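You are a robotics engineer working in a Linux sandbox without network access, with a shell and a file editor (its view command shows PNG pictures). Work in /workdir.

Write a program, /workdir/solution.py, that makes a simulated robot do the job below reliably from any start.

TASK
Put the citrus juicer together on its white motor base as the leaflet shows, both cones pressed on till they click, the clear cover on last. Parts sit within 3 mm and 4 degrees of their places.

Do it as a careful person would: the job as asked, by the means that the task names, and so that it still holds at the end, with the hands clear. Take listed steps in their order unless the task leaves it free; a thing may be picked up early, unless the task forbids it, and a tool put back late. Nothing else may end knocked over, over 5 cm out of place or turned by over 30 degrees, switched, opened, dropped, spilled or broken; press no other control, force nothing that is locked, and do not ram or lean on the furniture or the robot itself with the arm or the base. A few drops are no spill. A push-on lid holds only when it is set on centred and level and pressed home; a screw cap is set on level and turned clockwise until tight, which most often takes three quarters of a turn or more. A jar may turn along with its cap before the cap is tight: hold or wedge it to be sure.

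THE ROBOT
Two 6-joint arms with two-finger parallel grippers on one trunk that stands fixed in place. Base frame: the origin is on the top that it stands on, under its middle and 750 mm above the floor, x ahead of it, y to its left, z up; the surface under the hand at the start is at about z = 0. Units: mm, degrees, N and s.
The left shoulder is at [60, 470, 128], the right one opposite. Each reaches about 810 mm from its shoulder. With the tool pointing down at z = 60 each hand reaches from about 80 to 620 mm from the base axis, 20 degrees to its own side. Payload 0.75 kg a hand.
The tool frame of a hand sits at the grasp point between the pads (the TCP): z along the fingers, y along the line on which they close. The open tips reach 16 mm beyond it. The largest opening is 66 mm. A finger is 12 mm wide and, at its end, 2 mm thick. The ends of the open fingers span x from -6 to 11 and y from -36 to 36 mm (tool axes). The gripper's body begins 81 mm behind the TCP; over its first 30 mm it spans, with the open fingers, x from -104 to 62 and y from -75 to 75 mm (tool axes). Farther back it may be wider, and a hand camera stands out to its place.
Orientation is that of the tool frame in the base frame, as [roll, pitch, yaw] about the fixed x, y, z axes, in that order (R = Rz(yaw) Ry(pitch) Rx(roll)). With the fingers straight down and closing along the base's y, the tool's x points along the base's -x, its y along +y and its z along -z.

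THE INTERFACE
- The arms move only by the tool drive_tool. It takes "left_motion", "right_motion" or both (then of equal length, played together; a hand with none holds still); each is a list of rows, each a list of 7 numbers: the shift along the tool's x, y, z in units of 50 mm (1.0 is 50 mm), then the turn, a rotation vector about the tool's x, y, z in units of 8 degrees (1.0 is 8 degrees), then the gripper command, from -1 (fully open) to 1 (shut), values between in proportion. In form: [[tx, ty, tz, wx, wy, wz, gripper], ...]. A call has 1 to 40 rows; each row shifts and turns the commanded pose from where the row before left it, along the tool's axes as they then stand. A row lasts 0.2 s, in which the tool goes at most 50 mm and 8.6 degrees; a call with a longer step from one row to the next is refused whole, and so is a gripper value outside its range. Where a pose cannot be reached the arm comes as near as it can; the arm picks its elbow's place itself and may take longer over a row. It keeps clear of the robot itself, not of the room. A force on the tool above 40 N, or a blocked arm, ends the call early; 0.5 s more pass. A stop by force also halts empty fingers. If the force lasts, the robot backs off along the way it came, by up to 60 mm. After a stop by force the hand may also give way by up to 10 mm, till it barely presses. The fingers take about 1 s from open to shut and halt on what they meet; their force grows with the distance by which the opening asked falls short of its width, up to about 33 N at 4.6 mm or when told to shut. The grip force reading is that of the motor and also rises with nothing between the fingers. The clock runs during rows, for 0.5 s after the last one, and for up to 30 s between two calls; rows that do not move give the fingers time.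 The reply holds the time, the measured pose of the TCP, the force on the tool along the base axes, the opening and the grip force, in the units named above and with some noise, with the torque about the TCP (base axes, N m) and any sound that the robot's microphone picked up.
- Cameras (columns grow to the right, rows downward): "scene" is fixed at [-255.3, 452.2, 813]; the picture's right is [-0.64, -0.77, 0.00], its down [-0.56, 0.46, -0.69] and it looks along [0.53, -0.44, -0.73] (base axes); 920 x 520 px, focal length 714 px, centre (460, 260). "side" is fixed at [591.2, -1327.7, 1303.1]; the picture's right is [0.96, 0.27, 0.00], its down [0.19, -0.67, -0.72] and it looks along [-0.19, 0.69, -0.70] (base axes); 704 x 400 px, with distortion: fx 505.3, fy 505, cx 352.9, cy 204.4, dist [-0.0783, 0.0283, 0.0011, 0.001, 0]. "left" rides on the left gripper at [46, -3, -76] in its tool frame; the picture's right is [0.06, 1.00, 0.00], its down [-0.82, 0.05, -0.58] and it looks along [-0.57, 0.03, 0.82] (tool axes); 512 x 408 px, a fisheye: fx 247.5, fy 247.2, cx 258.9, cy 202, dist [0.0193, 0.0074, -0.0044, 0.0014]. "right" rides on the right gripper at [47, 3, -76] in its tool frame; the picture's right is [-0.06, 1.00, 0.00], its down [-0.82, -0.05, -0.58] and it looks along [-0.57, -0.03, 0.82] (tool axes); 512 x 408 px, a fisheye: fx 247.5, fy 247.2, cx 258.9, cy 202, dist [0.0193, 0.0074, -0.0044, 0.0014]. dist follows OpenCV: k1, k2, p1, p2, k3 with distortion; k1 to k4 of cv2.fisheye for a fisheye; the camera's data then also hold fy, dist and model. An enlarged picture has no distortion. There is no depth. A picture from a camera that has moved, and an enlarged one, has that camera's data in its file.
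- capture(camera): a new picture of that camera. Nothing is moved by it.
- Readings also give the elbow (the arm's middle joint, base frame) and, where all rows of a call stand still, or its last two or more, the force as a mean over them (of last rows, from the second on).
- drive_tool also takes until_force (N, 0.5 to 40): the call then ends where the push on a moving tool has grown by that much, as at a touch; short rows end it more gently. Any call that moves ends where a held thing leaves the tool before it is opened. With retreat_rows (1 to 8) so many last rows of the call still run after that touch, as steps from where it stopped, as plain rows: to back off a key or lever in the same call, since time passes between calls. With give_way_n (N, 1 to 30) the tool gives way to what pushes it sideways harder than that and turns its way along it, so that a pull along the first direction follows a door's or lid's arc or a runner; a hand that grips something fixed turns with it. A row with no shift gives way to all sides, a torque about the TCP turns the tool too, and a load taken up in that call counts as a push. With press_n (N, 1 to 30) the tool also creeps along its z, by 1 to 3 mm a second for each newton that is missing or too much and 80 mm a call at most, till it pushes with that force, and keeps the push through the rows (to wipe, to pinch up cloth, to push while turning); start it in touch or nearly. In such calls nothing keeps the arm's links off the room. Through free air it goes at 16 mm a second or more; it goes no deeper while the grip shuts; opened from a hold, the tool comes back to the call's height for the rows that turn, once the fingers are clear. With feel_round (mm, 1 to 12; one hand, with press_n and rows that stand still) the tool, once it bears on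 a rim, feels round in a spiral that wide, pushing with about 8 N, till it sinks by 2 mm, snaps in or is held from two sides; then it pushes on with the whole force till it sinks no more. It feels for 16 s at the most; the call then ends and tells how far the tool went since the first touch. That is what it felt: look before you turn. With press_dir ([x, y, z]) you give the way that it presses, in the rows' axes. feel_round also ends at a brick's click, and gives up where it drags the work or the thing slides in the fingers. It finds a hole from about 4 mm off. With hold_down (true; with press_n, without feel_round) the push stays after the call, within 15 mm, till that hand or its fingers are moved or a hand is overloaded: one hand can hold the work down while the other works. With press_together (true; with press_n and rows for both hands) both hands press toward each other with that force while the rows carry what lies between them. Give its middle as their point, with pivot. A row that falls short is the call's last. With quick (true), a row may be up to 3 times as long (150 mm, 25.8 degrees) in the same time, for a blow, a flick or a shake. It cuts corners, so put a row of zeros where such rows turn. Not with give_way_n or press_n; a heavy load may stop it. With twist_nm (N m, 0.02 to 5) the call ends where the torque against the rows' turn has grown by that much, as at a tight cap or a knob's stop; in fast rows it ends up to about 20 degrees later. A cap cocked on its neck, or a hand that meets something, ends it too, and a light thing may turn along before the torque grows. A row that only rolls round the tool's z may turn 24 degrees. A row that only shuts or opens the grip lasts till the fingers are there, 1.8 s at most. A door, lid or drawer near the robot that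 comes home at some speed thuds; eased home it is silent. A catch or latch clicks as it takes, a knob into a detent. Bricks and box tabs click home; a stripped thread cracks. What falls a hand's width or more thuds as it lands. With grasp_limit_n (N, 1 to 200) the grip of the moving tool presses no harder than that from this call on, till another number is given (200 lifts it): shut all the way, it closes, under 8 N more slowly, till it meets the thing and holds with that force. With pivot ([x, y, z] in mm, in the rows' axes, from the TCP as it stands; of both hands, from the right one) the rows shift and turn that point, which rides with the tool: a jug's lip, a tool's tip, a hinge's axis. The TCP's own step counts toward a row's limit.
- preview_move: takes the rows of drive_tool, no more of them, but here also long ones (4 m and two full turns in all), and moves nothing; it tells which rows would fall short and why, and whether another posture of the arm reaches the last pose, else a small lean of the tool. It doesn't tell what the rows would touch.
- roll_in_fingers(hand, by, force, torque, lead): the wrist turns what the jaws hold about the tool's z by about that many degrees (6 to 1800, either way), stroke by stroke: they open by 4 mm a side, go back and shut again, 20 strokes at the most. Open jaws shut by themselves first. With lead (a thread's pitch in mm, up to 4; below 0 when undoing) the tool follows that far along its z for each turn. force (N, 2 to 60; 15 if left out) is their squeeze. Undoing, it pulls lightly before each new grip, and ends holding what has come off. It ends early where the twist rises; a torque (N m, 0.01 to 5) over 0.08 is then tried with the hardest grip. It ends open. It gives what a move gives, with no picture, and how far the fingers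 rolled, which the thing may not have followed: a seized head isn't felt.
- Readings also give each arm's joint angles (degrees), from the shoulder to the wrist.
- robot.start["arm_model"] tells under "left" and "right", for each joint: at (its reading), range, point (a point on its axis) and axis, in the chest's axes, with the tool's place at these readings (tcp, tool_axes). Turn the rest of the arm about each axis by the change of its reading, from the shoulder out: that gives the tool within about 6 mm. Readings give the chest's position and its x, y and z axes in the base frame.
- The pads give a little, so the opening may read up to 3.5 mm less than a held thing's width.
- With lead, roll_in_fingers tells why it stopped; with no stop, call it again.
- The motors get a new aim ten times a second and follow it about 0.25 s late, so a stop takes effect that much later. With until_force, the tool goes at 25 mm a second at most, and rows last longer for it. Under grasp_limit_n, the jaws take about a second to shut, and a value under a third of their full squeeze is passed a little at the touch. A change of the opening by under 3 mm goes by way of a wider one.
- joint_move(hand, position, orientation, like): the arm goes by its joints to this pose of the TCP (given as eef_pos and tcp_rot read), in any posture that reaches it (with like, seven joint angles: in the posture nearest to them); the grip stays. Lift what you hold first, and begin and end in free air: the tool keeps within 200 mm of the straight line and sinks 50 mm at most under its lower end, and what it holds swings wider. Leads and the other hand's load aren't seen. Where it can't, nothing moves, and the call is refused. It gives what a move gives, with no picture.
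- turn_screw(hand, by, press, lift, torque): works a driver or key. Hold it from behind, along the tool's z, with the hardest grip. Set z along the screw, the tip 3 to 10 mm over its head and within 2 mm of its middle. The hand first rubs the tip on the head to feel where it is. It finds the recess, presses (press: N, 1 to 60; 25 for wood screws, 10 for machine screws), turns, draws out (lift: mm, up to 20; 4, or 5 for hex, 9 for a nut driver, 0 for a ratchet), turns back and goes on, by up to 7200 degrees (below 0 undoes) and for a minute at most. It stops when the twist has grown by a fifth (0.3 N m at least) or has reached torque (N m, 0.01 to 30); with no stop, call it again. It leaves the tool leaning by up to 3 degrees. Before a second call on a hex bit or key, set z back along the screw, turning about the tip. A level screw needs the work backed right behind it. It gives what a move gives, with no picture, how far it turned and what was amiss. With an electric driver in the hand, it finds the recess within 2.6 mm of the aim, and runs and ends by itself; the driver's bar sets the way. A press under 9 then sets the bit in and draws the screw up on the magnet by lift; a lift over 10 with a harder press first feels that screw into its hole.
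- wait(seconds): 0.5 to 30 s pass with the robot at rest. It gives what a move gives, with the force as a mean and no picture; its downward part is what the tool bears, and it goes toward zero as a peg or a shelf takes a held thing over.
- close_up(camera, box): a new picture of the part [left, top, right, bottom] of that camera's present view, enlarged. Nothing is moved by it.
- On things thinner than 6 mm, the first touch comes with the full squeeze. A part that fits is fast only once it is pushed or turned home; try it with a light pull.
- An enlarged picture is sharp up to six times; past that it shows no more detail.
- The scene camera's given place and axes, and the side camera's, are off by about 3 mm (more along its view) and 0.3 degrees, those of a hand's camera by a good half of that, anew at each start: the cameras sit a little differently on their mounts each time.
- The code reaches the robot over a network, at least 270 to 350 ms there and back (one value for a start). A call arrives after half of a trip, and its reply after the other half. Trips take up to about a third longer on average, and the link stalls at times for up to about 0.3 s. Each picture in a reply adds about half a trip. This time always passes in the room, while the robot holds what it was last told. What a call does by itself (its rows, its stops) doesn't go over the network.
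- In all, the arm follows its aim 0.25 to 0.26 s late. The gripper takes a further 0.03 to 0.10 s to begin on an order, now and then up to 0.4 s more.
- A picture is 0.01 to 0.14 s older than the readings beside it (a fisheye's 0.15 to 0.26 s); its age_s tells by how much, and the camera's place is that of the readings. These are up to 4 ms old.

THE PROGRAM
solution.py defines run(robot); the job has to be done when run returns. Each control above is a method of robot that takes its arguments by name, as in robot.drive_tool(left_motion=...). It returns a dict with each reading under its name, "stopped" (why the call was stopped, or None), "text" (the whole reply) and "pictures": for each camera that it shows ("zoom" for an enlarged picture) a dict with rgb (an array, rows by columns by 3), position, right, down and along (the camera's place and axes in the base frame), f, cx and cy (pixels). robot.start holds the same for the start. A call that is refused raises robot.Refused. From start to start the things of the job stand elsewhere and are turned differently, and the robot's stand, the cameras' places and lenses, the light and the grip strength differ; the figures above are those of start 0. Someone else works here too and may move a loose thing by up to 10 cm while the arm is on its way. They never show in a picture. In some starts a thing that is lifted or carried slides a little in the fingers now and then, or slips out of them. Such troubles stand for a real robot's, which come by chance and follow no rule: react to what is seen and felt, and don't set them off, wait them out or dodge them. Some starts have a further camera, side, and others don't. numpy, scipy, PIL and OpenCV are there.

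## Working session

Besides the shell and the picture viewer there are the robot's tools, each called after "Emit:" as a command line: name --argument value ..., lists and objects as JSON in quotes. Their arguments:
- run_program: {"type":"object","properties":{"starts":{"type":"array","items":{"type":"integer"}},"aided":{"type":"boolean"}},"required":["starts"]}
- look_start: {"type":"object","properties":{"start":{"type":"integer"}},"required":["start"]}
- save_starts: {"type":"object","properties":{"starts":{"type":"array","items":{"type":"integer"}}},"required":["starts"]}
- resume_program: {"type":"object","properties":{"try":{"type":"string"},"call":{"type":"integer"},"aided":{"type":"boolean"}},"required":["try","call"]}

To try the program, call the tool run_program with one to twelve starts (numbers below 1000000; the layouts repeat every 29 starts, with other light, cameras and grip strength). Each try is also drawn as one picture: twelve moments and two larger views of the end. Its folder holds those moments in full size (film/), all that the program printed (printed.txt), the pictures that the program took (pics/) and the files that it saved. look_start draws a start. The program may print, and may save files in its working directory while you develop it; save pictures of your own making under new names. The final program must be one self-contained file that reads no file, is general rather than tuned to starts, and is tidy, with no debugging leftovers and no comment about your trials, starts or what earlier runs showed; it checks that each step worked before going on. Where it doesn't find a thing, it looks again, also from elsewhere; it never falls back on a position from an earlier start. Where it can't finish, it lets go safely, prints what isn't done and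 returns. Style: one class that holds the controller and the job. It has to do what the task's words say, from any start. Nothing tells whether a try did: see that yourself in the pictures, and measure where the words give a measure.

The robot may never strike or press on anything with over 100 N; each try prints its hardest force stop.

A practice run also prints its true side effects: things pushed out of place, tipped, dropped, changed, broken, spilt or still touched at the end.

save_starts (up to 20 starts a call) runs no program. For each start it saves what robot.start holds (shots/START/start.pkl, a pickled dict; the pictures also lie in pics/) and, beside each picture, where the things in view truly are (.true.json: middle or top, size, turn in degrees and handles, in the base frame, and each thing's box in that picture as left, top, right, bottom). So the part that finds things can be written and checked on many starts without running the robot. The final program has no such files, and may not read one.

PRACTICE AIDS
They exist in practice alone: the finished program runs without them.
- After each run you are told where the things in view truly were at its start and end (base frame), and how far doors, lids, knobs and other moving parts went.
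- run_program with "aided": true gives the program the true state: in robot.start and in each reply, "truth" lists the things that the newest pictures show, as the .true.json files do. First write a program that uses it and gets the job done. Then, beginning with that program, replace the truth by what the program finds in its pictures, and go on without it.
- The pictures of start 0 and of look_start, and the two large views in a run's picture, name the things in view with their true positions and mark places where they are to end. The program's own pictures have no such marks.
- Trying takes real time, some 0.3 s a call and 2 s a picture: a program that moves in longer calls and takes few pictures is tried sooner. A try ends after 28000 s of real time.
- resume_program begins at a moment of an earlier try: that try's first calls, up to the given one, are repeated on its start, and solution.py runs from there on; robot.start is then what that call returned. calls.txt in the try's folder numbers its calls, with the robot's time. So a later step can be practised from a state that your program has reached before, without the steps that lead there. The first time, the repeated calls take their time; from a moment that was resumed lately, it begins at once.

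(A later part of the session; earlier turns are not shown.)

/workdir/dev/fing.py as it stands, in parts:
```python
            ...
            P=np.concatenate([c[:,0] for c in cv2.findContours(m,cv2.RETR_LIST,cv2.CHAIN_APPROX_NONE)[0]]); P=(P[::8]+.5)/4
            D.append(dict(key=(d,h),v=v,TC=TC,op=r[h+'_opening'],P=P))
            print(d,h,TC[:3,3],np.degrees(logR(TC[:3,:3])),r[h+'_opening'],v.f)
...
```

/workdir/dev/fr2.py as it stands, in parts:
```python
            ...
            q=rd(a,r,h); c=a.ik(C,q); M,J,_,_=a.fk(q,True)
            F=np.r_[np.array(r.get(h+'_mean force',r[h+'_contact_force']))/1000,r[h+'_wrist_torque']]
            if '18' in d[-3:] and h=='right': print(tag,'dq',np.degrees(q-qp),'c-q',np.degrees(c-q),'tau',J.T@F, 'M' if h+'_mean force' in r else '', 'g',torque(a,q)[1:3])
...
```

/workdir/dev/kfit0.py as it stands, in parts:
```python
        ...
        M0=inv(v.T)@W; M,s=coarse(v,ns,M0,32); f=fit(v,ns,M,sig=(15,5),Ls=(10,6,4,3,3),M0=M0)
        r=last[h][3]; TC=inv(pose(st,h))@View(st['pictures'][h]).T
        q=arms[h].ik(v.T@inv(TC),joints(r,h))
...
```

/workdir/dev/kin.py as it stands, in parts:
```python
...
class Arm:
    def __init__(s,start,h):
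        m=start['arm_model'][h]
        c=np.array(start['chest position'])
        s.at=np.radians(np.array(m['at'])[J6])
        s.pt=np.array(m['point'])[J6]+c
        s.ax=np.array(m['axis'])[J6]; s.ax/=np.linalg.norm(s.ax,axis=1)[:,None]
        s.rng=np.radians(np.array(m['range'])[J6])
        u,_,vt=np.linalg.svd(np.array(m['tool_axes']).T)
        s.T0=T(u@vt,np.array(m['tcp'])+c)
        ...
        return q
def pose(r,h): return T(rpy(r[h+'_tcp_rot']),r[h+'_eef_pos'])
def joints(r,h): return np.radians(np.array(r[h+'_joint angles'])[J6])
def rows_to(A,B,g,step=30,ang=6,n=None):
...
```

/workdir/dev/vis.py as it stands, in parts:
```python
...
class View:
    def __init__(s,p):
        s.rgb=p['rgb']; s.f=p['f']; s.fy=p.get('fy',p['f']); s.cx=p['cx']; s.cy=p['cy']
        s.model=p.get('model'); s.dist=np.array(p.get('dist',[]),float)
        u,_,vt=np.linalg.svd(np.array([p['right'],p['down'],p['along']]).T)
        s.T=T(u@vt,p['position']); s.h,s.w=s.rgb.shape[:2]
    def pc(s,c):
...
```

View /workdir/pics/b.png

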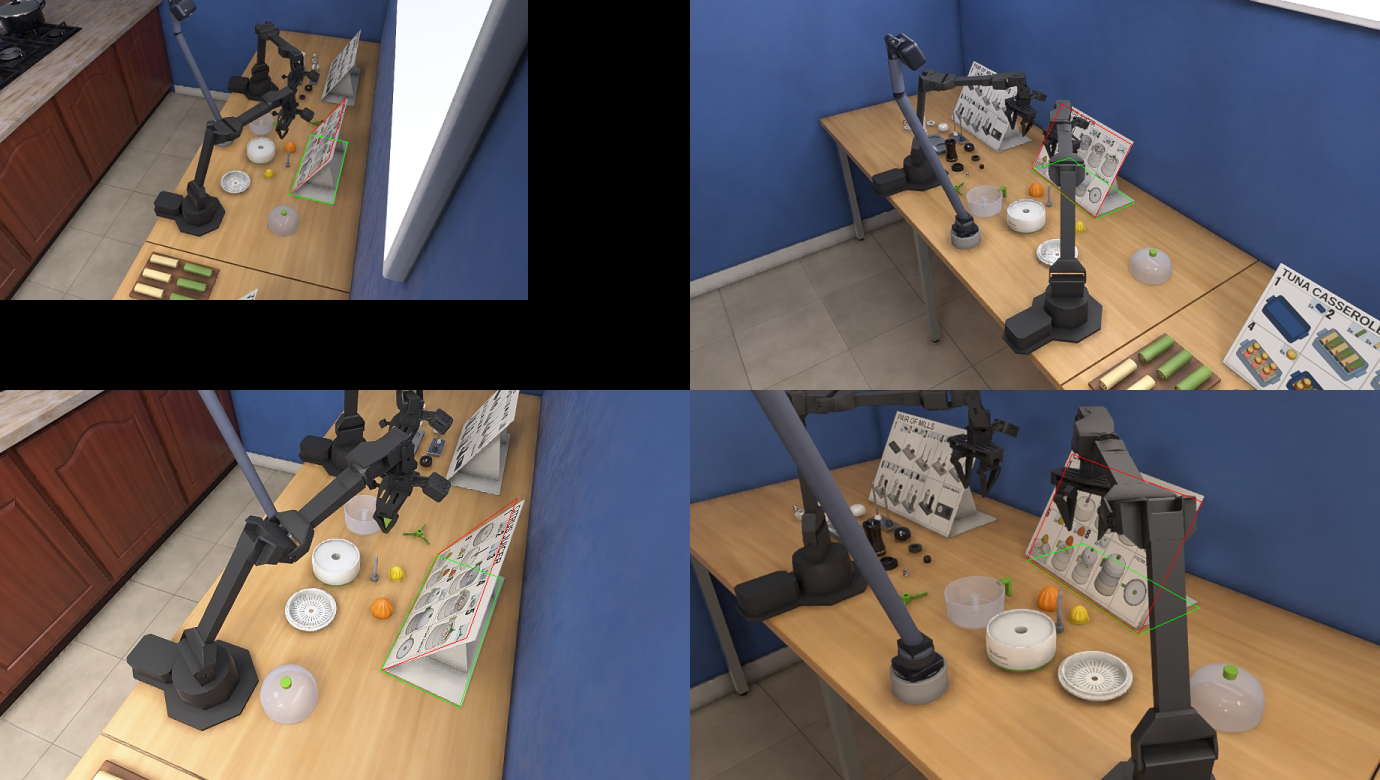

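```bash
mkdir -p /workdir/src; cd /workdir/src; cat > p0_head.py <<'EOF'
"""Puts the citrus juicer together on its motor base.

Each part is measured by fitting its outline to the pictures of the hand cameras. The same fits feed a Kalman
filter that learns how far the hands truly are from their readings. Lengths are in mm, angles in radians.
"""
import itertools
from types import SimpleNamespace as Bag

import cv2
import numpy as np
from numpy.linalg import norm
from scipy.spatial.transform import Rotation

DEG = np.pi / 180
UP = np.array([0., 0., 1.])

# Colour cues: weights on log red, green and blue that rise where an edge is crossed in the given direction.
PALE, GREEN, YELLOW, ORANGE = (-1, 0, 1), (-.7, 1, -.3), (0, 1, -1), (1, 0, -1)
LIGHT, DARK, UNGREEN = (.6, .6, .6), (-.6, -.6, -.6), (.7, -1, .3)
INWARD, OUTWARD, UPWARD = (-1, 0), (1, 0), (0, 1)

# The parts are bodies of revolution. profile: (radius, height) from the bottom, round the outside, to the top;
# cues: what changes on entering the silhouette; rings: further edges as (radius, height, direction, cue);
# seat: height of the part's bottom in the finished juicer; entry: height at which it begins to go on;
# hold: (radius, height) of the fingertips on it; width: the thickness held; gape: the opening on the way there.
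SHAPES = {
    'base': Bag(
        profile=[(0, 0), (68, 0), (68, 43), (65.9, 58), (62.9, 58), (62.9, 52), (12.9, 52), (12.9, 40), (0, 40)],
        cues=[PALE], skip=[1], radius=68, height=58, seat=0,
        rings=[(62.9, 58, OUTWARD, LIGHT), (65.9, 58, INWARD, LIGHT), (12.9, 52.2, OUTWARD, LIGHT),
               (68.1, 8.8, UPWARD, UNGREEN)]),
    'spindle': Bag(
        profile=[(0, 0), (11.3, 0), (11.3, 12.6), (5, 12.6), (5, 84), (3.8, 84), (3.8, 95.1), (2.3, 97), (0, 97)],
        cues=[PALE, DARK], radius=12, height=97, seat=40, entry=52, hold=(0, 62), width=10, gape=36),
    'jug': Bag(
        profile=[(0, 0), (61.4, 0), (64.9, 59.6), (0, 59.6)], cues=[PALE], clear=True,
        rings=[(9.55, 47.5, INWARD, LIGHT), (6.1, 47.5, OUTWARD, LIGHT), (61.95, 59.6, OUTWARD, LIGHT)],
        radius=65, height=60, seat=52, entry=137, hold=(0, 28), width=19, gape=44),
    'strainer': Bag(
        profile=[(6.4, 0), (60, 0), (60, 12), (67.5, 12.2), (67.5, 16), (60.3, 16), (60.3, 22), (57.4, 22),
                 (57.4, 4.2), (6.4, 4.2)], cues=[PALE], skip=[0, 1, 9],
        rings=[(57.4, 22, OUTWARD, LIGHT), (60.3, 22, INWARD, LIGHT), (6.4, 4.3, OUTWARD, LIGHT)],
        radius=68, height=22, seat=99.5, entry=137, hold=(62.5, 8.5), width=10, gape=26),
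    'sweep': Bag(
        profile=[(5.6, 0), (11, 0), (11, 15), (5.6, 15)], cues=[GREEN], skip=[0, 3], blades=(11, 51, 1.5, 9.5),
        rings=[(5.6, 15, OUTWARD, LIGHT)],
        radius=51, height=15, seat=103.7, entry=137, hold=(27, 3.8), width=3, gape=20),
    'small cone': Bag(
        profile=[(0, 0), (23, 0), (23, 2.6), (20, 2.6), (20, 12.5), (16.8, 21), (12.4, 27.4), (8, 31.2), (3, 34),
                 (0, 34)], cues=[YELLOW],
        radius=23, height=34, seat=121, entry=137, hold=(0, 6.5), width=40, gape=60),
    'large cone': Bag(
        profile=[(0, 0), (29, 0), (29, 11), (25.3, 24.6), (21.7, 31.7), (15.9, 39.1), (7, 46), (3, 48), (0, 48)],
        cues=[ORANGE], radius=29, height=48, seat=121, entry=155, hold=(0, 4.5), width=58, gape=66),
    'cover': Bag(
        profile=[(0, 0), (65, 0), (64.5, 23.4), (57.5, 45.6), (49, 52.5), (30, 60.5), (11, 64), (0, 64)],
        cues=[PALE], clear=True, knob=[(0, 64), (11, 64.2), (12, 78), (10.5, 80), (0, 80)],
        radius=65, height=80, seat=115.5, entry=172, hold=(0, 67), width=23, gape=46),
}
ORDER = list(SHAPES)

# The hand, in tool axes; a finger's y counts from half the opening.
FINGERTIP = np.array([3.8, 0, 16])
FINGER_EDGE = np.array([(-14.3, 3.66, -20), (-1.14, 0, 16), (8.78, 0, 16), (8.78, 1.53, 16), (11.83, 9.11, 0)])
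FINGER_HULL = np.array([(-1.2, 0, 16), (8.8, 0, 16), (8.8, 1.6, 16), (-1.2, 1.6, 16), (-26, 7, -52), (20, 7, -45),
                        (22, 36, -45), (-26, 36, -52)])

# The six joints of an arm: their places in the readings, half the band in which friction holds them still,
# their stiffness in N mm a radian, and the spread of their steady and of their posture-bound reading errors.
JOINTS = [0, 1, 3, 4, 5, 6]
PLAY = np.array([.15, .95, .36, .2, .26, .17]) * DEG
STIFFNESS = np.array([43, 265, 227, 10.4, 37, 10.4]) * 1000
STEADY_ERROR = np.array([1.2, .7, .7, 2.5, 1.2, 3]) * DEG
POSTURE_ERROR = np.array([.04, .05, .06, .15, .12, .3]) * DEG


def turn(vector):
    return cv2.Rodrigues(np.asarray(vector, float))[0]


def unturn(rotation):
    return Rotation.from_matrix(rotation).as_rotvec()


def frame(position=(0, 0, 0), rotation=np.eye(3)):
    pose = np.eye(4)
    pose[:3, :3], pose[:3, 3] = rotation, position
    return pose


def invert(pose):
    return frame(-pose[:3, :3].T @ pose[:3, 3], pose[:3, :3].T)


def apply(pose, points):
    return np.asarray(points, float) @ pose[:3, :3].T + pose[:3, 3]


def moved(pose, step):
    """The pose shifted by step[:3] and turned about its own origin by step[3:], both in base axes."""
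    return frame(pose[:3, 3] + step[:3], turn(step[3:]) @ pose[:3, :3])


def between(start, end):
    return np.r_[end[:3, 3] - start[:3, 3], unturn(end[:3, :3] @ start[:3, :3].T)]


def raised(pose, height):
    return frame(height * UP) @ pose


def unit(vectors):
    return vectors / (norm(vectors, axis=-1, keepdims=True) + 1e-12)


def dot(a, b):
    return np.sum(a * b, axis=-1)


def spread(across, height, tilt, spin):
    """The variances of a pose, from its spreads in mm and degrees."""
    return np.diag(np.array([across, across, height, tilt * DEG, tilt * DEG, spin * DEG]) ** 2)


def hand_pose(tip, heading, lean):
    """The tool pose with the fingertips at tip, the fingers pointing down and leaning towards the heading."""
    rotation = turn(heading * UP) @ turn((0, np.pi - lean, 0))
    return frame(tip - rotation @ FINGERTIP, rotation)


class Juicer:
    """The controller of both arms and the job that they do."""

    Trouble = RuntimeError

    def __init__(self, robot):
        self.robot = robot
        self.arms = [self.describe_arm(name, 18 * i) for i, name in enumerate(('left', 'right'))]
        self.parts = {name: Bag(name=name, shape=shape, pose=None, seated=False, slot=slice(36 + 6 * i, 42 + 6 * i))
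                      for i, (name, shape) in enumerate(SHAPES.items())}
        mount_error = np.r_[2, 2, 3, [.15 * DEG] * 3]
        self.doubt = np.diag(np.r_[np.tile(np.r_[STEADY_ERROR, POSTURE_ERROR, mount_error], 2), np.ones(48)] ** 2)
        self.leaflet = None
        self.heard = ''
        self.solids = {}

EOF
cat > p1_kin.py <<'EOF'
    # ---------------------------------------------------------------- kinematics

    def describe_arm(self, name, slot):
        start = self.robot.start
        model = start['arm_model'][name]
        shoulder, elbow, wrist = np.array(model['point'])[[1, 3, 5]]
        arm = Bag(name=name, slot=slot, side=np.sign(model['axis'][0][2]), shoulder=shoulder + start['chest position'],
                  upper=norm(elbow - shoulder), fore=norm(wrist - elbow), hand=norm(model['tcp'] - wrist),
                  bend=model['at'][3] * DEG - np.arccos(unit(elbow - shoulder) @ unit(wrist - elbow)),
                  limits=np.array(model['range'])[JOINTS].T * DEG, steady=np.zeros(6), posture=np.zeros(6),
                  bias=np.zeros(6), way=np.zeros(6), command=None, grip=-1., held=None, grasp=None)
        self.read(arm, start)
        arm.last_look = arm.q
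        arm.given_mount = invert(self.forward(arm, arm.q)[0]) @ self.view(start['pictures'][name]).pose
        arm.mount = arm.given_mount
        return arm

    @staticmethod
    def forward(arm, q):
        """The tool pose at these joint angles, with each joint's axis and a point on it."""
        waist = turn((0, 0, arm.side * q[0]))
        elbow = arm.shoulder + arm.upper * (waist @ turn((0, q[1] + arm.bend, 0)))[:, 2]
        fore = waist @ turn((0, q[1] + q[2], 0))
        wrist = elbow + arm.fore * fore[:, 2]
        rolled = fore @ turn((0, 0, arm.side * q[3]))
        tool = rolled @ turn((0, q[4], 0)) @ turn((0, 0, arm.side * q[5]))
        axes = [arm.side * UP, waist[:, 1], waist[:, 1], arm.side * fore[:, 2], rolled[:, 1], arm.side * tool[:, 2]]
        points = [arm.shoulder, arm.shoulder, elbow, wrist, wrist, wrist]
        return frame(wrist + arm.hand * tool[:, 2], tool), np.array(axes), np.array(points)

    @staticmethod
    def backward(arm, pose):
        """The joint angles for a tool pose; out of reach the arm is stretched towards it."""
        x, y, z = pose[:3, 3] - arm.hand * pose[:3, 2] - arm.shoulder
        cosine = (x * x + y * y + z * z - arm.upper ** 2 - arm.fore ** 2) / (2 * arm.upper * arm.fore)
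        fold = np.arccos(np.clip(cosine, -1, 1))
        tilt = np.arctan2(np.hypot(x, y), z) - np.arctan2(arm.fore * np.sin(fold), arm.upper + arm.fore * np.cos(fold))
        waist = np.arctan2(y, x)
        rest = (turn((0, 0, waist)) @ turn((0, tilt + fold, 0))).T @ pose[:3, :3]
        return np.array([arm.side * waist, tilt - arm.bend, fold + arm.bend,
                         arm.side * np.arctan2(rest[1, 2], rest[0, 2]), np.arccos(np.clip(rest[2, 2], -1, 1)),
                         arm.side * np.arctan2(rest[2, 1], -rest[2, 0])])

    def jacobian(self, arm, q, point):
        _, axes, points = self.forward(arm, q)
        return np.vstack([np.cross(axes, point - points).T, axes.T])

    def tool(self, arm, q=None):
        """Where the tool truly is at these readings, or at the present ones."""
        return self.forward(arm, (arm.q if q is None else q) + arm.steady + arm.posture)[0]

    def joints_for(self, arm, pose):
        return self.backward(arm, pose) - arm.steady - arm.posture

    @staticmethod
    def freedom(arm, q):
        """How far these joint angles are from a limit, a stretched elbow or a straight wrist."""
        return min(np.min(q - arm.limits[0]) - 3 * DEG, np.min(arm.limits[1] - q) - 3 * DEG,
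                   q[2] - arm.bend - 22 * DEG, 150 * DEG - q[2], q[4] - 14 * DEG, 110 * DEG - abs(q[3]))

    def read(self, arm, reply):
        """Takes over the readings; the pose refines the coarser joint angles."""
        q = np.array(reply[arm.name + '_joint angles'])[JOINTS] * DEG
        rotation = Rotation.from_euler('xyz', reply[arm.name + '_tcp_rot'], degrees=True).as_matrix()
        pose = frame(reply[arm.name + '_eef_pos'], rotation)
        weights = 1 / np.repeat([.1, .05 * DEG], 3)
        system = np.vstack([self.jacobian(arm, q, pose[:3, 3]) * weights[:, None], np.eye(6) / (.04 * DEG)])
        miss = between(self.forward(arm, q)[0], pose) * weights
        arm.q = q + np.linalg.lstsq(system, np.r_[miss, np.zeros(6)], rcond=None)[0]
        arm.opening = reply[arm.name + '_opening']
        arm.force = np.array(reply.get(arm.name + '_mean force', reply[arm.name + '_contact_force']))

EOF
cat > p2_motion.py <<'EOF'
    # ---------------------------------------------------------------- motion

    def call(self, control, **arguments):
        reply = getattr(self.robot, control)(**arguments)
        for arm in self.arms:
            self.read(arm, reply)
        self.heard += reply['text']
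        return reply

    def rest_command(self, arm, q):
        """The command that holds the joints at q, in the middle of their friction bands."""
        tool, axes, points = self.forward(arm, q)
        lever = np.cross(axes[1], (points[2] + points[3] + 1.3 * tool[:3, 3]) / 3.3 - points[1])[2]
        return q + arm.bias + np.array([0, lever / 370, -.36, 0, -.05, 0]) * DEG

    def anchor(self, arm):
        """Makes the robot's commanded pose known again, without moving the arm."""
        arm.command = self.rest_command(arm, arm.q)
        arm.way = np.zeros(6)
        pose = self.forward(arm, arm.command)[0]
        try:
            self.call('joint_move', hand=arm.name, position=pose[:3, 3].tolist(),
                      orientation=Rotation.from_matrix(pose[:3, :3]).as_euler('xyz', degrees=True).tolist(),
                      like=np.insert(arm.q / DEG, 2, 0).tolist())
        except self.robot.Refused:
            arm.command = arm.q

    def drive(self, arm, commands, still=0):
        """Sends joint commands as rows of tool steps; a stop raises Trouble."""
        rows, pose = [], self.forward(arm, arm.command)[0]
        for command in commands:
            span = between(pose, self.forward(arm, command)[0])
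            count = int(max(norm(span[:3]) / 42, norm(span[3:]) / (7 * DEG))) + 1
            for q in np.linspace(arm.command, command, count + 1)[1:]:
                step = invert(pose) @ self.forward(arm, q)[0]
                rows.append([*(step[:3, 3] / 50).tolist(), *(unturn(step[:3, :3]) / (8 * DEG)).tolist(), arm.grip])
                pose = pose @ step
            arm.command = command
        rows += [[0.] * 6 + [arm.grip]] * still
        for first in range(0, len(rows), 40):
            stopped = self.call('drive_tool', **{arm.name + '_motion': rows[first:first + 40]})['stopped']
            if stopped:
                self.anchor(arm)
                raise self.Trouble(f'the {arm.name} arm was stopped ({stopped})')

    def follow(self, arm, path, still=0):
        """Leads the joints through these angles, each pushed to the edge of its friction band, and learns the rest."""
        commands, last = [], arm.q
        for q in path:
            moving = np.abs(q - last) > 1e-6
            arm.way = np.where(moving, np.sign(q - last), arm.way * np.maximum(1 - .25 * DEG / PLAY, 0) ** (
                np.abs(arm.way) == 1))
            commands.append(self.rest_command(arm, q) + arm.way * PLAY)
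            last = q
        self.drive(arm, commands, still)
        arm.bias = np.clip(arm.bias + .6 * (last - arm.q), -.6 * DEG, .6 * DEG)

    @staticmethod
    def eased(count):
        share = np.linspace(0, 1, int(count) + 1)[1:]
        return share * share * (3 - 2 * share)

    def glide(self, arm, goal, speed=100, still=0):
        """Moves the tool in a straight line."""
        start = self.tool(arm)
        span = between(start, goal)
        count = 2 + 6 * max(norm(span[:3]) / speed, norm(span[3:]) / (25 * DEG))
        path = [self.joints_for(arm, moved(start, span * share)) for share in self.eased(count)]
        if min(self.freedom(arm, q) for q in path[len(path) // 2:]) < -10 * DEG:
            raise self.Trouble(f'the {arm.name} arm cannot reach that far')
        self.follow(arm, path, still)

    def swing(self, arm, stations, speed=170, still=0):
        """Moves the joints evenly from station to station."""
        path, start = [], arm.q
        for end in stations:
            span = between(self.tool(arm, start), self.tool(arm, end))
            count = 2 + 6 * max(norm(span[:3]) / speed, max(norm(span[3:]), np.abs(end - start).max()) / (35 * DEG))
            path += [start + (end - start) * share for share in self.eased(count)]
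            start = end
        self.follow(arm, path, still)

    def miss(self, arm, goal, point):
        """What is left to do to bring a point of the tool to where the goal pose has it."""
        return between(self.tool(arm) @ frame(point), goal @ frame(point))

    def nudge(self, arm, goal, point, height_weight=.6):
        """One small correction. Joints start with a jerk, so those that would add little are left at rest."""
        weights = np.array([1, 1, height_weight, .8 / DEG, .8 / DEG, .25 / DEG])
        miss = self.miss(arm, goal, point) * weights
        system = self.jacobian(arm, arm.q + arm.steady, apply(self.tool(arm), point)) * weights[:, None]
        start_cost = np.array([.45, .3, .3, .12, .15, .1]) ** 2
        reverse_cost = np.array([.3, 1.5, .4, .1, .1, .1]) ** 2
        options = []
        for free in itertools.product((0, 1), repeat=6):
            step = np.linalg.lstsq(system * free, miss, rcond=1e-6)[0] * free
            cost = norm(system @ step - miss) ** 2 + start_cost @ free + reverse_cost @ (step * arm.way < 0)
            options.append((cost, step))
        step = min(options, key=lambda option: option[0])[1]
        count = 1 + int(norm(self.miss(arm, goal, point)[:3]) / 3)
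        self.follow(arm, [arm.q + step * (i + 1) / count for i in range(count)], still=1)

    def settle(self, arm, goal, point=FINGERTIP, across=.6, height=1.2):
        """Corrects until a point of the tool is this near to its goal."""
        for _ in range(8):
            miss = self.miss(arm, goal, point)
            if norm(miss[:2]) < across and abs(miss[2]) < height and norm(miss[3:5]) < .8 * DEG:
                break
            self.nudge(arm, goal, point)

    def lower(self, arm, goal, point=FINGERTIP, stride=5., across=1.):
        """Goes down to the goal in corrected strides. Returns the height that is left where something is in the way."""
        bias, stalls = arm.bias, 0
        left = -self.miss(arm, goal, point)[2]
        for _ in range(int(3 * left / stride) + 8):
            if left < .5 or stalls == 3:
                break
            off = norm(self.miss(arm, goal, point)[:2]) > across
            asked = min(left, stride / 3 if off else stride)
            self.nudge(arm, raised(goal, left - asked), point, height_weight=1.)
            before, left = left, -self.miss(arm, goal, point)[2]
            stalls = stalls + 1 if before - left < .3 * asked else 0
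            bias = arm.bias if stalls == 0 else bias
        arm.bias = bias
        return left

    def set_opening(self, arm, opening):
        arm.grip = float(np.clip(1 - opening / 33, -1, 1))
        self.drive(arm, [], still=3)

EOF
cat > p3_vision.py <<'EOF'
    # ---------------------------------------------------------------- pictures

    @staticmethod
    def view(picture):
        axes = Rotation.from_matrix(np.array([picture['right'], picture['down'], picture['along']]).T).as_matrix()
        image = cv2.GaussianBlur(picture['rgb'].astype(np.float32), (0, 0), .8)
        dark = ((image.max(axis=2) < 40) & (np.ptp(image, axis=2) < 14)).astype(np.uint8)
        blind = cv2.dilate(cv2.morphologyEx(dark, cv2.MORPH_OPEN, np.ones((7, 7))), np.ones((7, 7)))
        return Bag(pose=frame(picture['position'], axes), image=image, blind=blind, arm=None,
                   focal=np.array([picture['f'], picture.get('fy', picture['f'])]),
                   centre=np.array([picture['cx'], picture['cy']]),
                   fisheye=np.r_[picture['dist'][::-1], 1] if picture.get('model') == 'fisheye' else None)

    @staticmethod
    def project(view, points):
        local = apply(invert(view.pose), points)
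        radius = norm(local[..., :2], axis=-1) + 1e-9
        if view.fisheye is None:
            scale = 1 / np.maximum(local[..., 2], 1e-3)
        else:
            angle = np.arctan2(radius, local[..., 2])
            scale = angle * np.polyval(view.fisheye, np.minimum(angle, 1.5) ** 2) / radius
        return local[..., :2] * scale[..., None] * view.focal + view.centre

    @staticmethod
    def rays(view, pixels):
        flat = (pixels - view.centre) / view.focal
        radius = norm(flat, axis=-1, keepdims=True) + 1e-9
        angle = np.arctan(radius)
        for _ in range(0 if view.fisheye is None else 6):
            angle = radius / np.polyval(view.fisheye, np.minimum(angle, 1.5) ** 2)
        return np.concatenate([np.sin(angle) * flat / radius, np.cos(angle)], axis=-1) @ view.pose[:3, :3].T

    @staticmethod
    def sample(image, pixels, outside=0):
        spots = np.clip(pixels - .5, -9, 9999).astype(np.float32).reshape(len(pixels), -1, 2)
        values = cv2.remap(image, spots, None, cv2.INTER_LINEAR, borderValue=(outside,) * 3)
        return values.reshape(pixels.shape[:-1] + image.shape[2:])

    def photograph(self, arm, points=None):
        """A picture of the hand's camera, enlarged round the given points, with the camera's true pose."""
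        lens = self.view(self.robot.start['pictures'][arm.name])
        lens.pose = self.tool(arm) @ arm.mount
        size = np.array(lens.image.shape[1::-1])
        low, high = np.zeros(2), size
        if points is not None:
            pixels = np.clip(self.project(lens, points), 0, size)
            low, high = pixels.min(axis=0), pixels.max(axis=0)
        if max(high - low) > 280:
            view = self.view(self.robot.capture(camera=arm.name)['pictures'][arm.name])
        else:
            half = max(*(high - low) / 2, 45)
            middle = np.clip((low + high) / 2, half, size - half)
            box = np.r_[middle - half, middle + half].tolist()
            view = self.view(self.robot.close_up(camera=arm.name, box=box)['pictures']['zoom'])
        view.arm, view.q = arm, self.backward(arm, view.pose @ invert(arm.given_mount))
        self.forget_posture(arm, view.q)
        self.correct(view)
        for side in (-1, 1):
            hull = apply(self.tool(arm, view.q), (FINGER_HULL + (0, arm.opening / 2, 0)) * (1, side, 1))
            hull = np.concatenate([np.linspace(a, b, 8) for a, b in itertools.combinations(hull, 2)])
            corners = cv2.convexHull(np.clip(self.project(view, hull), -3000, 3000).astype(np.int32))
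            cv2.fillConvexPoly(view.blind, corners, 1)
            cv2.polylines(view.blind, [corners], True, 1, 5)
        return view

    def correct(self, view):
        if view.arm:
            view.pose = self.tool(view.arm, view.q) @ view.arm.mount

    # ---------------------------------------------------------------- outlines

    def blocks(self, profile, points, directions):
        """Which rays from these points run into a body of revolution."""
        key = tuple(profile)
        if key not in self.solids:
            solid = np.zeros((480, 300), np.uint8)
            cv2.fillPoly(solid, [np.round((np.array(profile) + (0, 10)) * 64).astype(np.int32)], 1, shift=4)
            self.solids[key] = cv2.erode(solid, np.ones((3, 3)), borderType=cv2.BORDER_REPLICATE)
        radius, top = np.max(profile, axis=0)
        offset = points - UP * top / 2
        nearest = -dot(offset, directions)
        half = np.sqrt(np.maximum(nearest ** 2 - dot(offset, offset) + radius ** 2 + top ** 2 / 4, 0))
        near = np.flatnonzero((half > 0) & (nearest + half > .6))
        lengths = np.linspace(np.maximum(nearest - half, .6)[near], (nearest + half)[near], 140, axis=1)
        probes = points[near, None] + directions[near, None] * lengths[..., None]
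        columns = np.minimum(np.hypot(probes[..., 0], probes[..., 1]) * 4 + .5, 299).astype(int)
        rows = np.clip((probes[..., 2] + 10) * 4 + .5, 0, 479).astype(int)
        blocked = np.zeros(len(points), bool)
        blocked[near] = self.solids[key][rows, columns].any(axis=1)
        return blocked

    @staticmethod
    def revolve(radial, angles):
        radial = np.broadcast_to(radial, (len(angles), 2))
        return np.c_[radial[:, 0] * np.cos(angles), radial[:, 0] * np.sin(angles), radial[:, 1]]

    @staticmethod
    def edge(points, tangents, towards, cues, eye):
        """Rows of point, tangent, normal across the line of sight on the side of towards, and two cues."""
        normals = unit(np.cross(tangents, points - eye))
        normals *= np.sign(dot(normals, towards))[:, None]
        return np.c_[points, np.broadcast_to(tangents, points.shape), normals,
                     np.tile(np.r_[cues[0], cues[-1]], (len(points), 1))]

    def circle(self, radius, height, gap):
        angles = np.linspace(0, 2 * np.pi, max(24, int(2 * np.pi * radius / gap)), endpoint=False)
        return angles, self.revolve((radius, height), angles), self.revolve((1, 0), angles + np.pi / 2)

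    def line(self, start, end, towards, cues, eye, gap):
        count = max(1, int(norm(end - start) / gap))
        points = start + (end - start) * (np.arange(count)[:, None] + .5) / count
        return self.edge(points, unit(end - start), towards, cues, eye)

    def silhouette(self, profile, skip, cues, eye, gap):
        corners = np.array(profile, float)
        sides = np.roll(corners, -1, axis=0) - corners
        normals = unit(sides[:, ::-1] * (1, -1))
        edges = []
        for i, (radius, height) in enumerate(corners):
            before, after = normals[i - 1], normals[i]
            if radius > 0 and i not in skip and before[0] * after[1] > before[1] * after[0]:
                angles, points, tangents = self.circle(radius, height, gap)
                rim = dot(self.revolve(before, angles), eye - points) * dot(self.revolve(after, angles), eye - points)
                edges.append(self.edge(points, tangents, -self.revolve(before + after, angles), cues, eye)[rim < 0])
            cosine = after @ (radius, height - eye[2]) / (after[0] * norm(eye[:2]) + 1e-9)
            if radius > 0 and after[0] > .05 and abs(cosine) < 1:
                for angle in np.arctan2(eye[1], eye[0]) + np.array([[-1], [1]]) * np.arccos(cosine):
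                    start, end, outward = (self.revolve(v, angle)[0] for v in (corners[i], corners[i] + sides[i], after))
                    edges.append(self.line(start, end, -outward, cues, eye, gap))
        edges = np.concatenate(edges)
        beside, sight = edges[:, :3] - .4 * edges[:, 6:9], unit(edges[:, :3] - eye)
        return edges[~self.blocks(profile, beside, sight) & ~self.blocks(profile, beside, -sight)]

    def bar_silhouette(self, pose, low, high, cues, eye, gap):
        """The silhouette of a box with these corners in the given frame."""
        middle, half = (np.array(high) + low) / 2, (np.array(high) - low) / 2
        seen_from, edges = apply(invert(pose), eye) - middle, []
        for along, a, b in ((0, 1, 2), (1, 2, 0), (2, 0, 1)):
            for sign_a, sign_b in itertools.product((-1, 1), repeat=2):
                if (sign_a * seen_from[a] > half[a]) != (sign_b * seen_from[b] > half[b]):
                    outward = np.eye(3)[a] * sign_a + np.eye(3)[b] * sign_b
                    start, end = apply(pose, [middle + half * (outward + s * np.eye(3)[along]) for s in (-1, 1)])
                    edges.append(self.line(start, end, -pose[:3, :3] @ outward, cues, eye, gap))
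        return np.concatenate(edges)

    def outline(self, shape, eye, gap):
        """The edges that a part shows from this eye, in the part's frame."""
        edges = [self.silhouette(shape.profile, getattr(shape, 'skip', ()), shape.cues, eye, gap)]
        if hasattr(shape, 'knob'):
            edges.append(self.silhouette(shape.knob, (), [GREEN], eye, gap / 2))
        if hasattr(shape, 'blades'):
            root, end, half, top = shape.blades
            for angle in (0, 120 * DEG, 240 * DEG):
                blade = self.bar_silhouette(frame(rotation=turn(angle * UP)), (root, -half, 0), (end, half, top),
                                            shape.cues, eye, gap)
                sight = unit(blade[:, :3] - eye)
                free = ~self.blocks(shape.profile, blade[:, :3], sight) & ~self.blocks(shape.profile, blade[:, :3], -sight)
                edges.append(blade[free & (norm(blade[:, :2], axis=1) > root + 1)])
        for radius, height, direction, cue in getattr(shape, 'rings', ()):
            angles, points, tangents = self.circle(radius, height, gap)
            towards = self.revolve(direction, angles)
            ring = self.edge(points, tangents, towards, [cue], eye)
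            shown = dot(ring[:, 6:9], towards) > .15
            if not hasattr(shape, 'clear'):
                shown &= ~self.blocks(shape.profile, points, unit(eye - points))
            edges.append(ring[shown])
        return np.concatenate(edges)

    def part_edges(self, view, part, pose, gap_pixels=5):
        """The part's edges that no other part hides."""
        eye = view.pose[:3, 3]
        gap = max(norm(eye - pose[:3, 3]) / view.focal[0] * gap_pixels, .8)
        edges = self.outline(part.shape, apply(invert(pose), eye), gap)
        points = apply(pose, edges[:, :3] + .3 * edges[:, 6:9])
        shown = np.ones(len(edges), bool)
        for other in self.parts.values():
            if other is not part and self.whereabouts(other) is not None and not hasattr(other.shape, 'clear'):
                into = invert(self.whereabouts(other))
                local = apply(into, points)
                shown &= ~self.blocks(other.shape.profile, local, unit(apply(into, eye) - local))
        return edges[shown]

    def whereabouts(self, part):
        for arm in self.arms:
            if arm.held is part:
                return self.tool(arm) @ arm.grasp
        return part.pose

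    # ---------------------------------------------------------------- fitting

    def find_edges(self, view, pose, edges, reach):
        """Seeks each edge along its normal. Gives the pixels, which were found, which are in view, and pixels a mm."""
        points = apply(pose, edges[:, :3])
        pixels = self.project(view, points)
        along = unit(self.project(view, apply(pose, edges[:, :3] + .05 * edges[:, 3:6])) - pixels)
        across = along[:, ::-1] * (-1, 1)
        scale = dot(self.project(view, apply(pose, edges[:, :3] + .05 * edges[:, 6:9])) - pixels, across) / .05
        across *= np.sign(scale)[:, None]
        steps, each = np.arange(-reach - 2, reach + 2.1, .5), np.arange(len(edges))
        probes = pixels[:, None] + steps[:, None] * across[:, None]
        colours = sum(self.sample(view.image, probes + shift * along[:, None]) for shift in (-1.5, 0, 1.5)) / 3
        blind = self.sample(view.blind, probes, outside=1) > 0
        blind |= np.any((probes < 3) | (probes > np.array(view.blind.shape[::-1]) - 3), axis=-1)
        cues = np.einsum('nsc,nkc->nks', np.log(colours + 10), edges[:, 9:].reshape(-1, 2, 3))
        rise = np.gradient(cues, .5, axis=2).max(axis=1) * ~blind
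        peaks = (rise >= np.roll(rise, 1, 1)) & (rise >= np.roll(rise, -1, 1)) & (np.abs(steps) <= reach)
        merit = peaks * np.sqrt(np.maximum(rise, 0)) * np.exp(-.5 * (steps / (.8 * reach)) ** 2)
        best = merit.argmax(axis=1)
        in_view = ~blind[:, len(steps) // 2] & (apply(invert(view.pose), points)[:, 2] > 5)
        found = in_view & (merit[each, best] > 0) & (rise[each, best] > .012)
        best = np.clip(best, 4, len(steps) - 5)
        slope = np.gradient(dot(colours, (colours[each, best + 4] - colours[each, best - 4])[:, None]), axis=1)
        best += slope[each[:, None], best[:, None] + np.arange(-2, 3)].argmax(axis=1) - 2
        before, at, after = (slope[each, best + i] for i in (-1, 0, 1))
        offsets = steps[best] + .5 * np.clip(.5 * (before - after) / np.minimum(before - 2 * at + after, -1e-6), -1, 1)
        return pixels + offsets[:, None] * across, found, in_view, np.abs(scale) + 1e-6

    def fit(self, view, edges_at, expected, doubt, start=None, reaches=(10, 6, 4, 3)):
        """The pose at which a model's edges lie best on the picture's, given an expected pose and its variances."""
        pose = expected if start is None else start
        prior = np.linalg.inv(doubt)
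        result = Bag(pose=pose, share=0, count=0, seen=0)
        for reach in reaches:
            edges = edges_at(pose)
            if len(edges) < 8:
                return result
            pixels, found, in_view, scale = self.find_edges(view, pose, edges, reach)
            sight, tolerance = self.rays(view, pixels), max(reach / 3, .7)
            for _ in range(6):
                levers, tangents, normals = (edges[:, i:i + 3] @ pose[:3, :3].T for i in (0, 3, 6))
                planes = unit(np.cross(sight, tangents))
                planes *= (np.sign(dot(planes, normals)) * scale)[:, None]
                errors = dot(planes, levers + pose[:3, 3] - view.pose[:3, 3])
                slopes = np.c_[planes, np.cross(levers, planes)]
                weights = found / (1 + (errors / tolerance) ** 2) ** 2 / (8 * tolerance ** 2)
                information = slopes.T @ (slopes * weights[:, None])
                pull = slopes.T @ (weights * errors) + prior @ between(expected, pose)
                pose = moved(pose, -np.linalg.solve(information + prior, pull))
        good = found & (np.abs(errors) < 1.3)
        return Bag(pose=pose, information=information, evidence=(information + prior) @ between(expected, pose),
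                   share=good.sum() / max(in_view.sum(), 1), count=good.sum(), seen=in_view.mean(),
                   edges=edges, good=good, in_view=in_view)

    def contrast(self, view, edges, poses, blur):
        """For many poses of the same edges, how well the picture changes across them."""
        image = np.log(cv2.GaussianBlur(view.image, (0, 0), 1.2) + 10)
        sides = []
        for sign in (1, -1):
            points = np.einsum('pij,nj->pni', poses[:, :3, :3], edges[:, :3] + sign * blur * edges[:, 6:9])
            pixels = self.project(view, points + poses[:, None, :3, 3])
            sides.append((self.sample(image, pixels), self.sample(view.blind, pixels, outside=1)))
        change = np.einsum('pnc,nkc->pnk', sides[0][0] - sides[1][0], edges[:, 9:].reshape(-1, 2, 3)).max(axis=2)
        return np.mean(np.clip(change, -.25, .25) * (sides[0][1] + sides[1][1] == 0), axis=1) / .25

    def fit_part(self, view, part, expected, doubt):
        """Fits a part, from the expected pose and from the best of many others within the doubt."""
        def edges_at(pose):
            return self.part_edges(view, part, pose)

        results = [self.fit(view, edges_at, expected, doubt)]
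        pixel = norm(expected[:3, 3] - view.pose[:3, 3]) / view.focal[0]
        width = np.sqrt(np.diag(doubt)[:3].max()) + part.shape.radius * np.sqrt(doubt[3, 3])
        edges = self.part_edges(view, part, expected, gap_pixels=10)
        if (results[0].share < .8 or width > 8 * pixel) and len(edges) >= 8:
            steps = np.random.default_rng(0).normal(size=(1500, 6)) @ np.linalg.cholesky(doubt).T * 1.3
            poses = np.tile(expected, (len(steps), 1, 1))
            poses[:, :3, 3] += steps[:, :3]
            poses[:, :3, :3] = Rotation.from_rotvec(steps[:, 3:]).as_matrix() @ expected[:3, :3]
            merit = self.contrast(view, edges, poses, np.clip(width / 4, 2 * pixel, 3 + pixel))
            for i in np.argsort(-merit)[:2]:
                results.append(self.fit(view, edges_at, expected, doubt, poses[i], (16, 10, 6, 4, 3)))
        return max(results, key=lambda result: result.share * min(1, result.count / 40))

    # ---------------------------------------------------------------- calibration

    def expect(self, part, pose, doubt):
        """Replaces what was known of a part's pose."""
        part.pose = pose
        self.doubt[part.slot, :] = self.doubt[:, part.slot] = 0
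        self.doubt[part.slot, part.slot] = doubt

    def forget_posture(self, arm, q):
        """The part of the reading error that is bound to the posture fades as the arm moves on."""
        kept = np.exp(-.01 - norm(q - arm.last_look) / (60 * DEG))
        slot = slice(arm.slot + 6, arm.slot + 12)
        arm.posture, arm.last_look = arm.posture * kept, q
        self.doubt[slot, :] *= kept
        self.doubt[:, slot] *= kept
        self.doubt[slot, slot] += np.diag(POSTURE_ERROR ** 2) * (1 - kept ** 2)

    def sensitivity(self, view, origin, part=None):
        """How the apparent pose of a part, or else of the fingers, follows each of the filter's unknowns."""
        arm, axes = view.arm, view.pose[:3, :3]
        slopes = np.zeros((6, len(self.doubt)))
        slopes[:3, arm.slot + 12:arm.slot + 15] = slopes[3:, arm.slot + 15:arm.slot + 18] = -axes
        slopes[:3, arm.slot + 15:arm.slot + 18] = -np.cross(axes.T, origin - view.pose[:3, 3]).T
        if part:
            slopes[:, arm.slot:arm.slot + 12] = np.tile(-self.jacobian(arm, view.q + arm.steady, origin), 2)
            slopes[:, part.slot] = np.eye(6)
        return slopes

    def learn(self, view, slopes, result, noise):
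        """The filter's update with one fit."""
        gain = self.doubt @ slopes.T @ np.linalg.inv(
            np.eye(6) + result.information @ (slopes @ self.doubt @ slopes.T + noise))
        step = gain @ result.evidence
        self.doubt -= gain @ result.information @ slopes @ self.doubt
        self.doubt = (self.doubt + self.doubt.T) / 2
        for arm in self.arms:
            steady, posture, mount = step[arm.slot:arm.slot + 18].reshape(3, 6)
            arm.steady, arm.posture = arm.steady + steady, arm.posture + posture
            arm.mount = arm.mount @ frame(mount[:3], turn(mount[3:]))
        for part in self.parts.values():
            if part.pose is not None:
                part.pose = moved(part.pose, step[part.slot])
        self.correct(view)

    def calibrate_mount(self, arm):
        """Finds where the camera sits on the hand from the outline of the open fingers."""
        corners = [(FINGER_EDGE + (0, arm.opening / 2, 0)) * (1, side, 1) for side in (-1, 1)]
        view = self.photograph(arm, apply(self.tool(arm), np.concatenate(corners)))
        view.blind[:] = 0
        tool, eye = self.tool(arm, view.q), arm.mount[:3, 3]
        edges = np.concatenate([self.line(a, b, finger.mean(axis=0) - (a + b) / 2, [DARK], eye, .6)
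                                for finger in corners for a, b in zip(finger, finger[1:])])
        slopes, noise = self.sensitivity(view, tool[:3, 3]), spread(.1, .25, .03, .03)
        result = self.fit(view, lambda pose: edges, tool, slopes @ self.doubt @ slopes.T + noise,
                          reaches=(24, 16, 10, 6, 4, 3))
        if result.share > .6:
            self.learn(view, slopes, result, noise)
        return result.share > .6

    def measure(self, view, part, least=.55):
        """Refines a standing part's pose, and with it the calibration, if the picture shows it where it is expected."""
        slopes, noise = self.sensitivity(view, part.pose[:3, 3], part), spread(.2, .3, .35, .5)
        doubt = slopes @ self.doubt @ slopes.T + noise
        result = self.fit_part(view, part, part.pose, 4 * doubt)
        shift = between(part.pose, result.pose)
        result.surprise = np.sqrt(shift @ np.linalg.solve(doubt, shift))
        result.accepted = result.share > least and result.count >= 25 and result.surprise < 7
        if result.accepted:
            self.learn(view, slopes, result, noise)
        return result

    def surroundings(self, part, margin):
        """Points round a part, to aim a picture at."""
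        shape, angles = part.shape, np.arange(12) * 30 * DEG
        rings = [self.revolve((shape.radius + margin, height), angles) for height in (-margin, shape.height + margin)]
        return apply(self.whereabouts(part), np.concatenate(rings))

EOF
```

```text
(no output)
```

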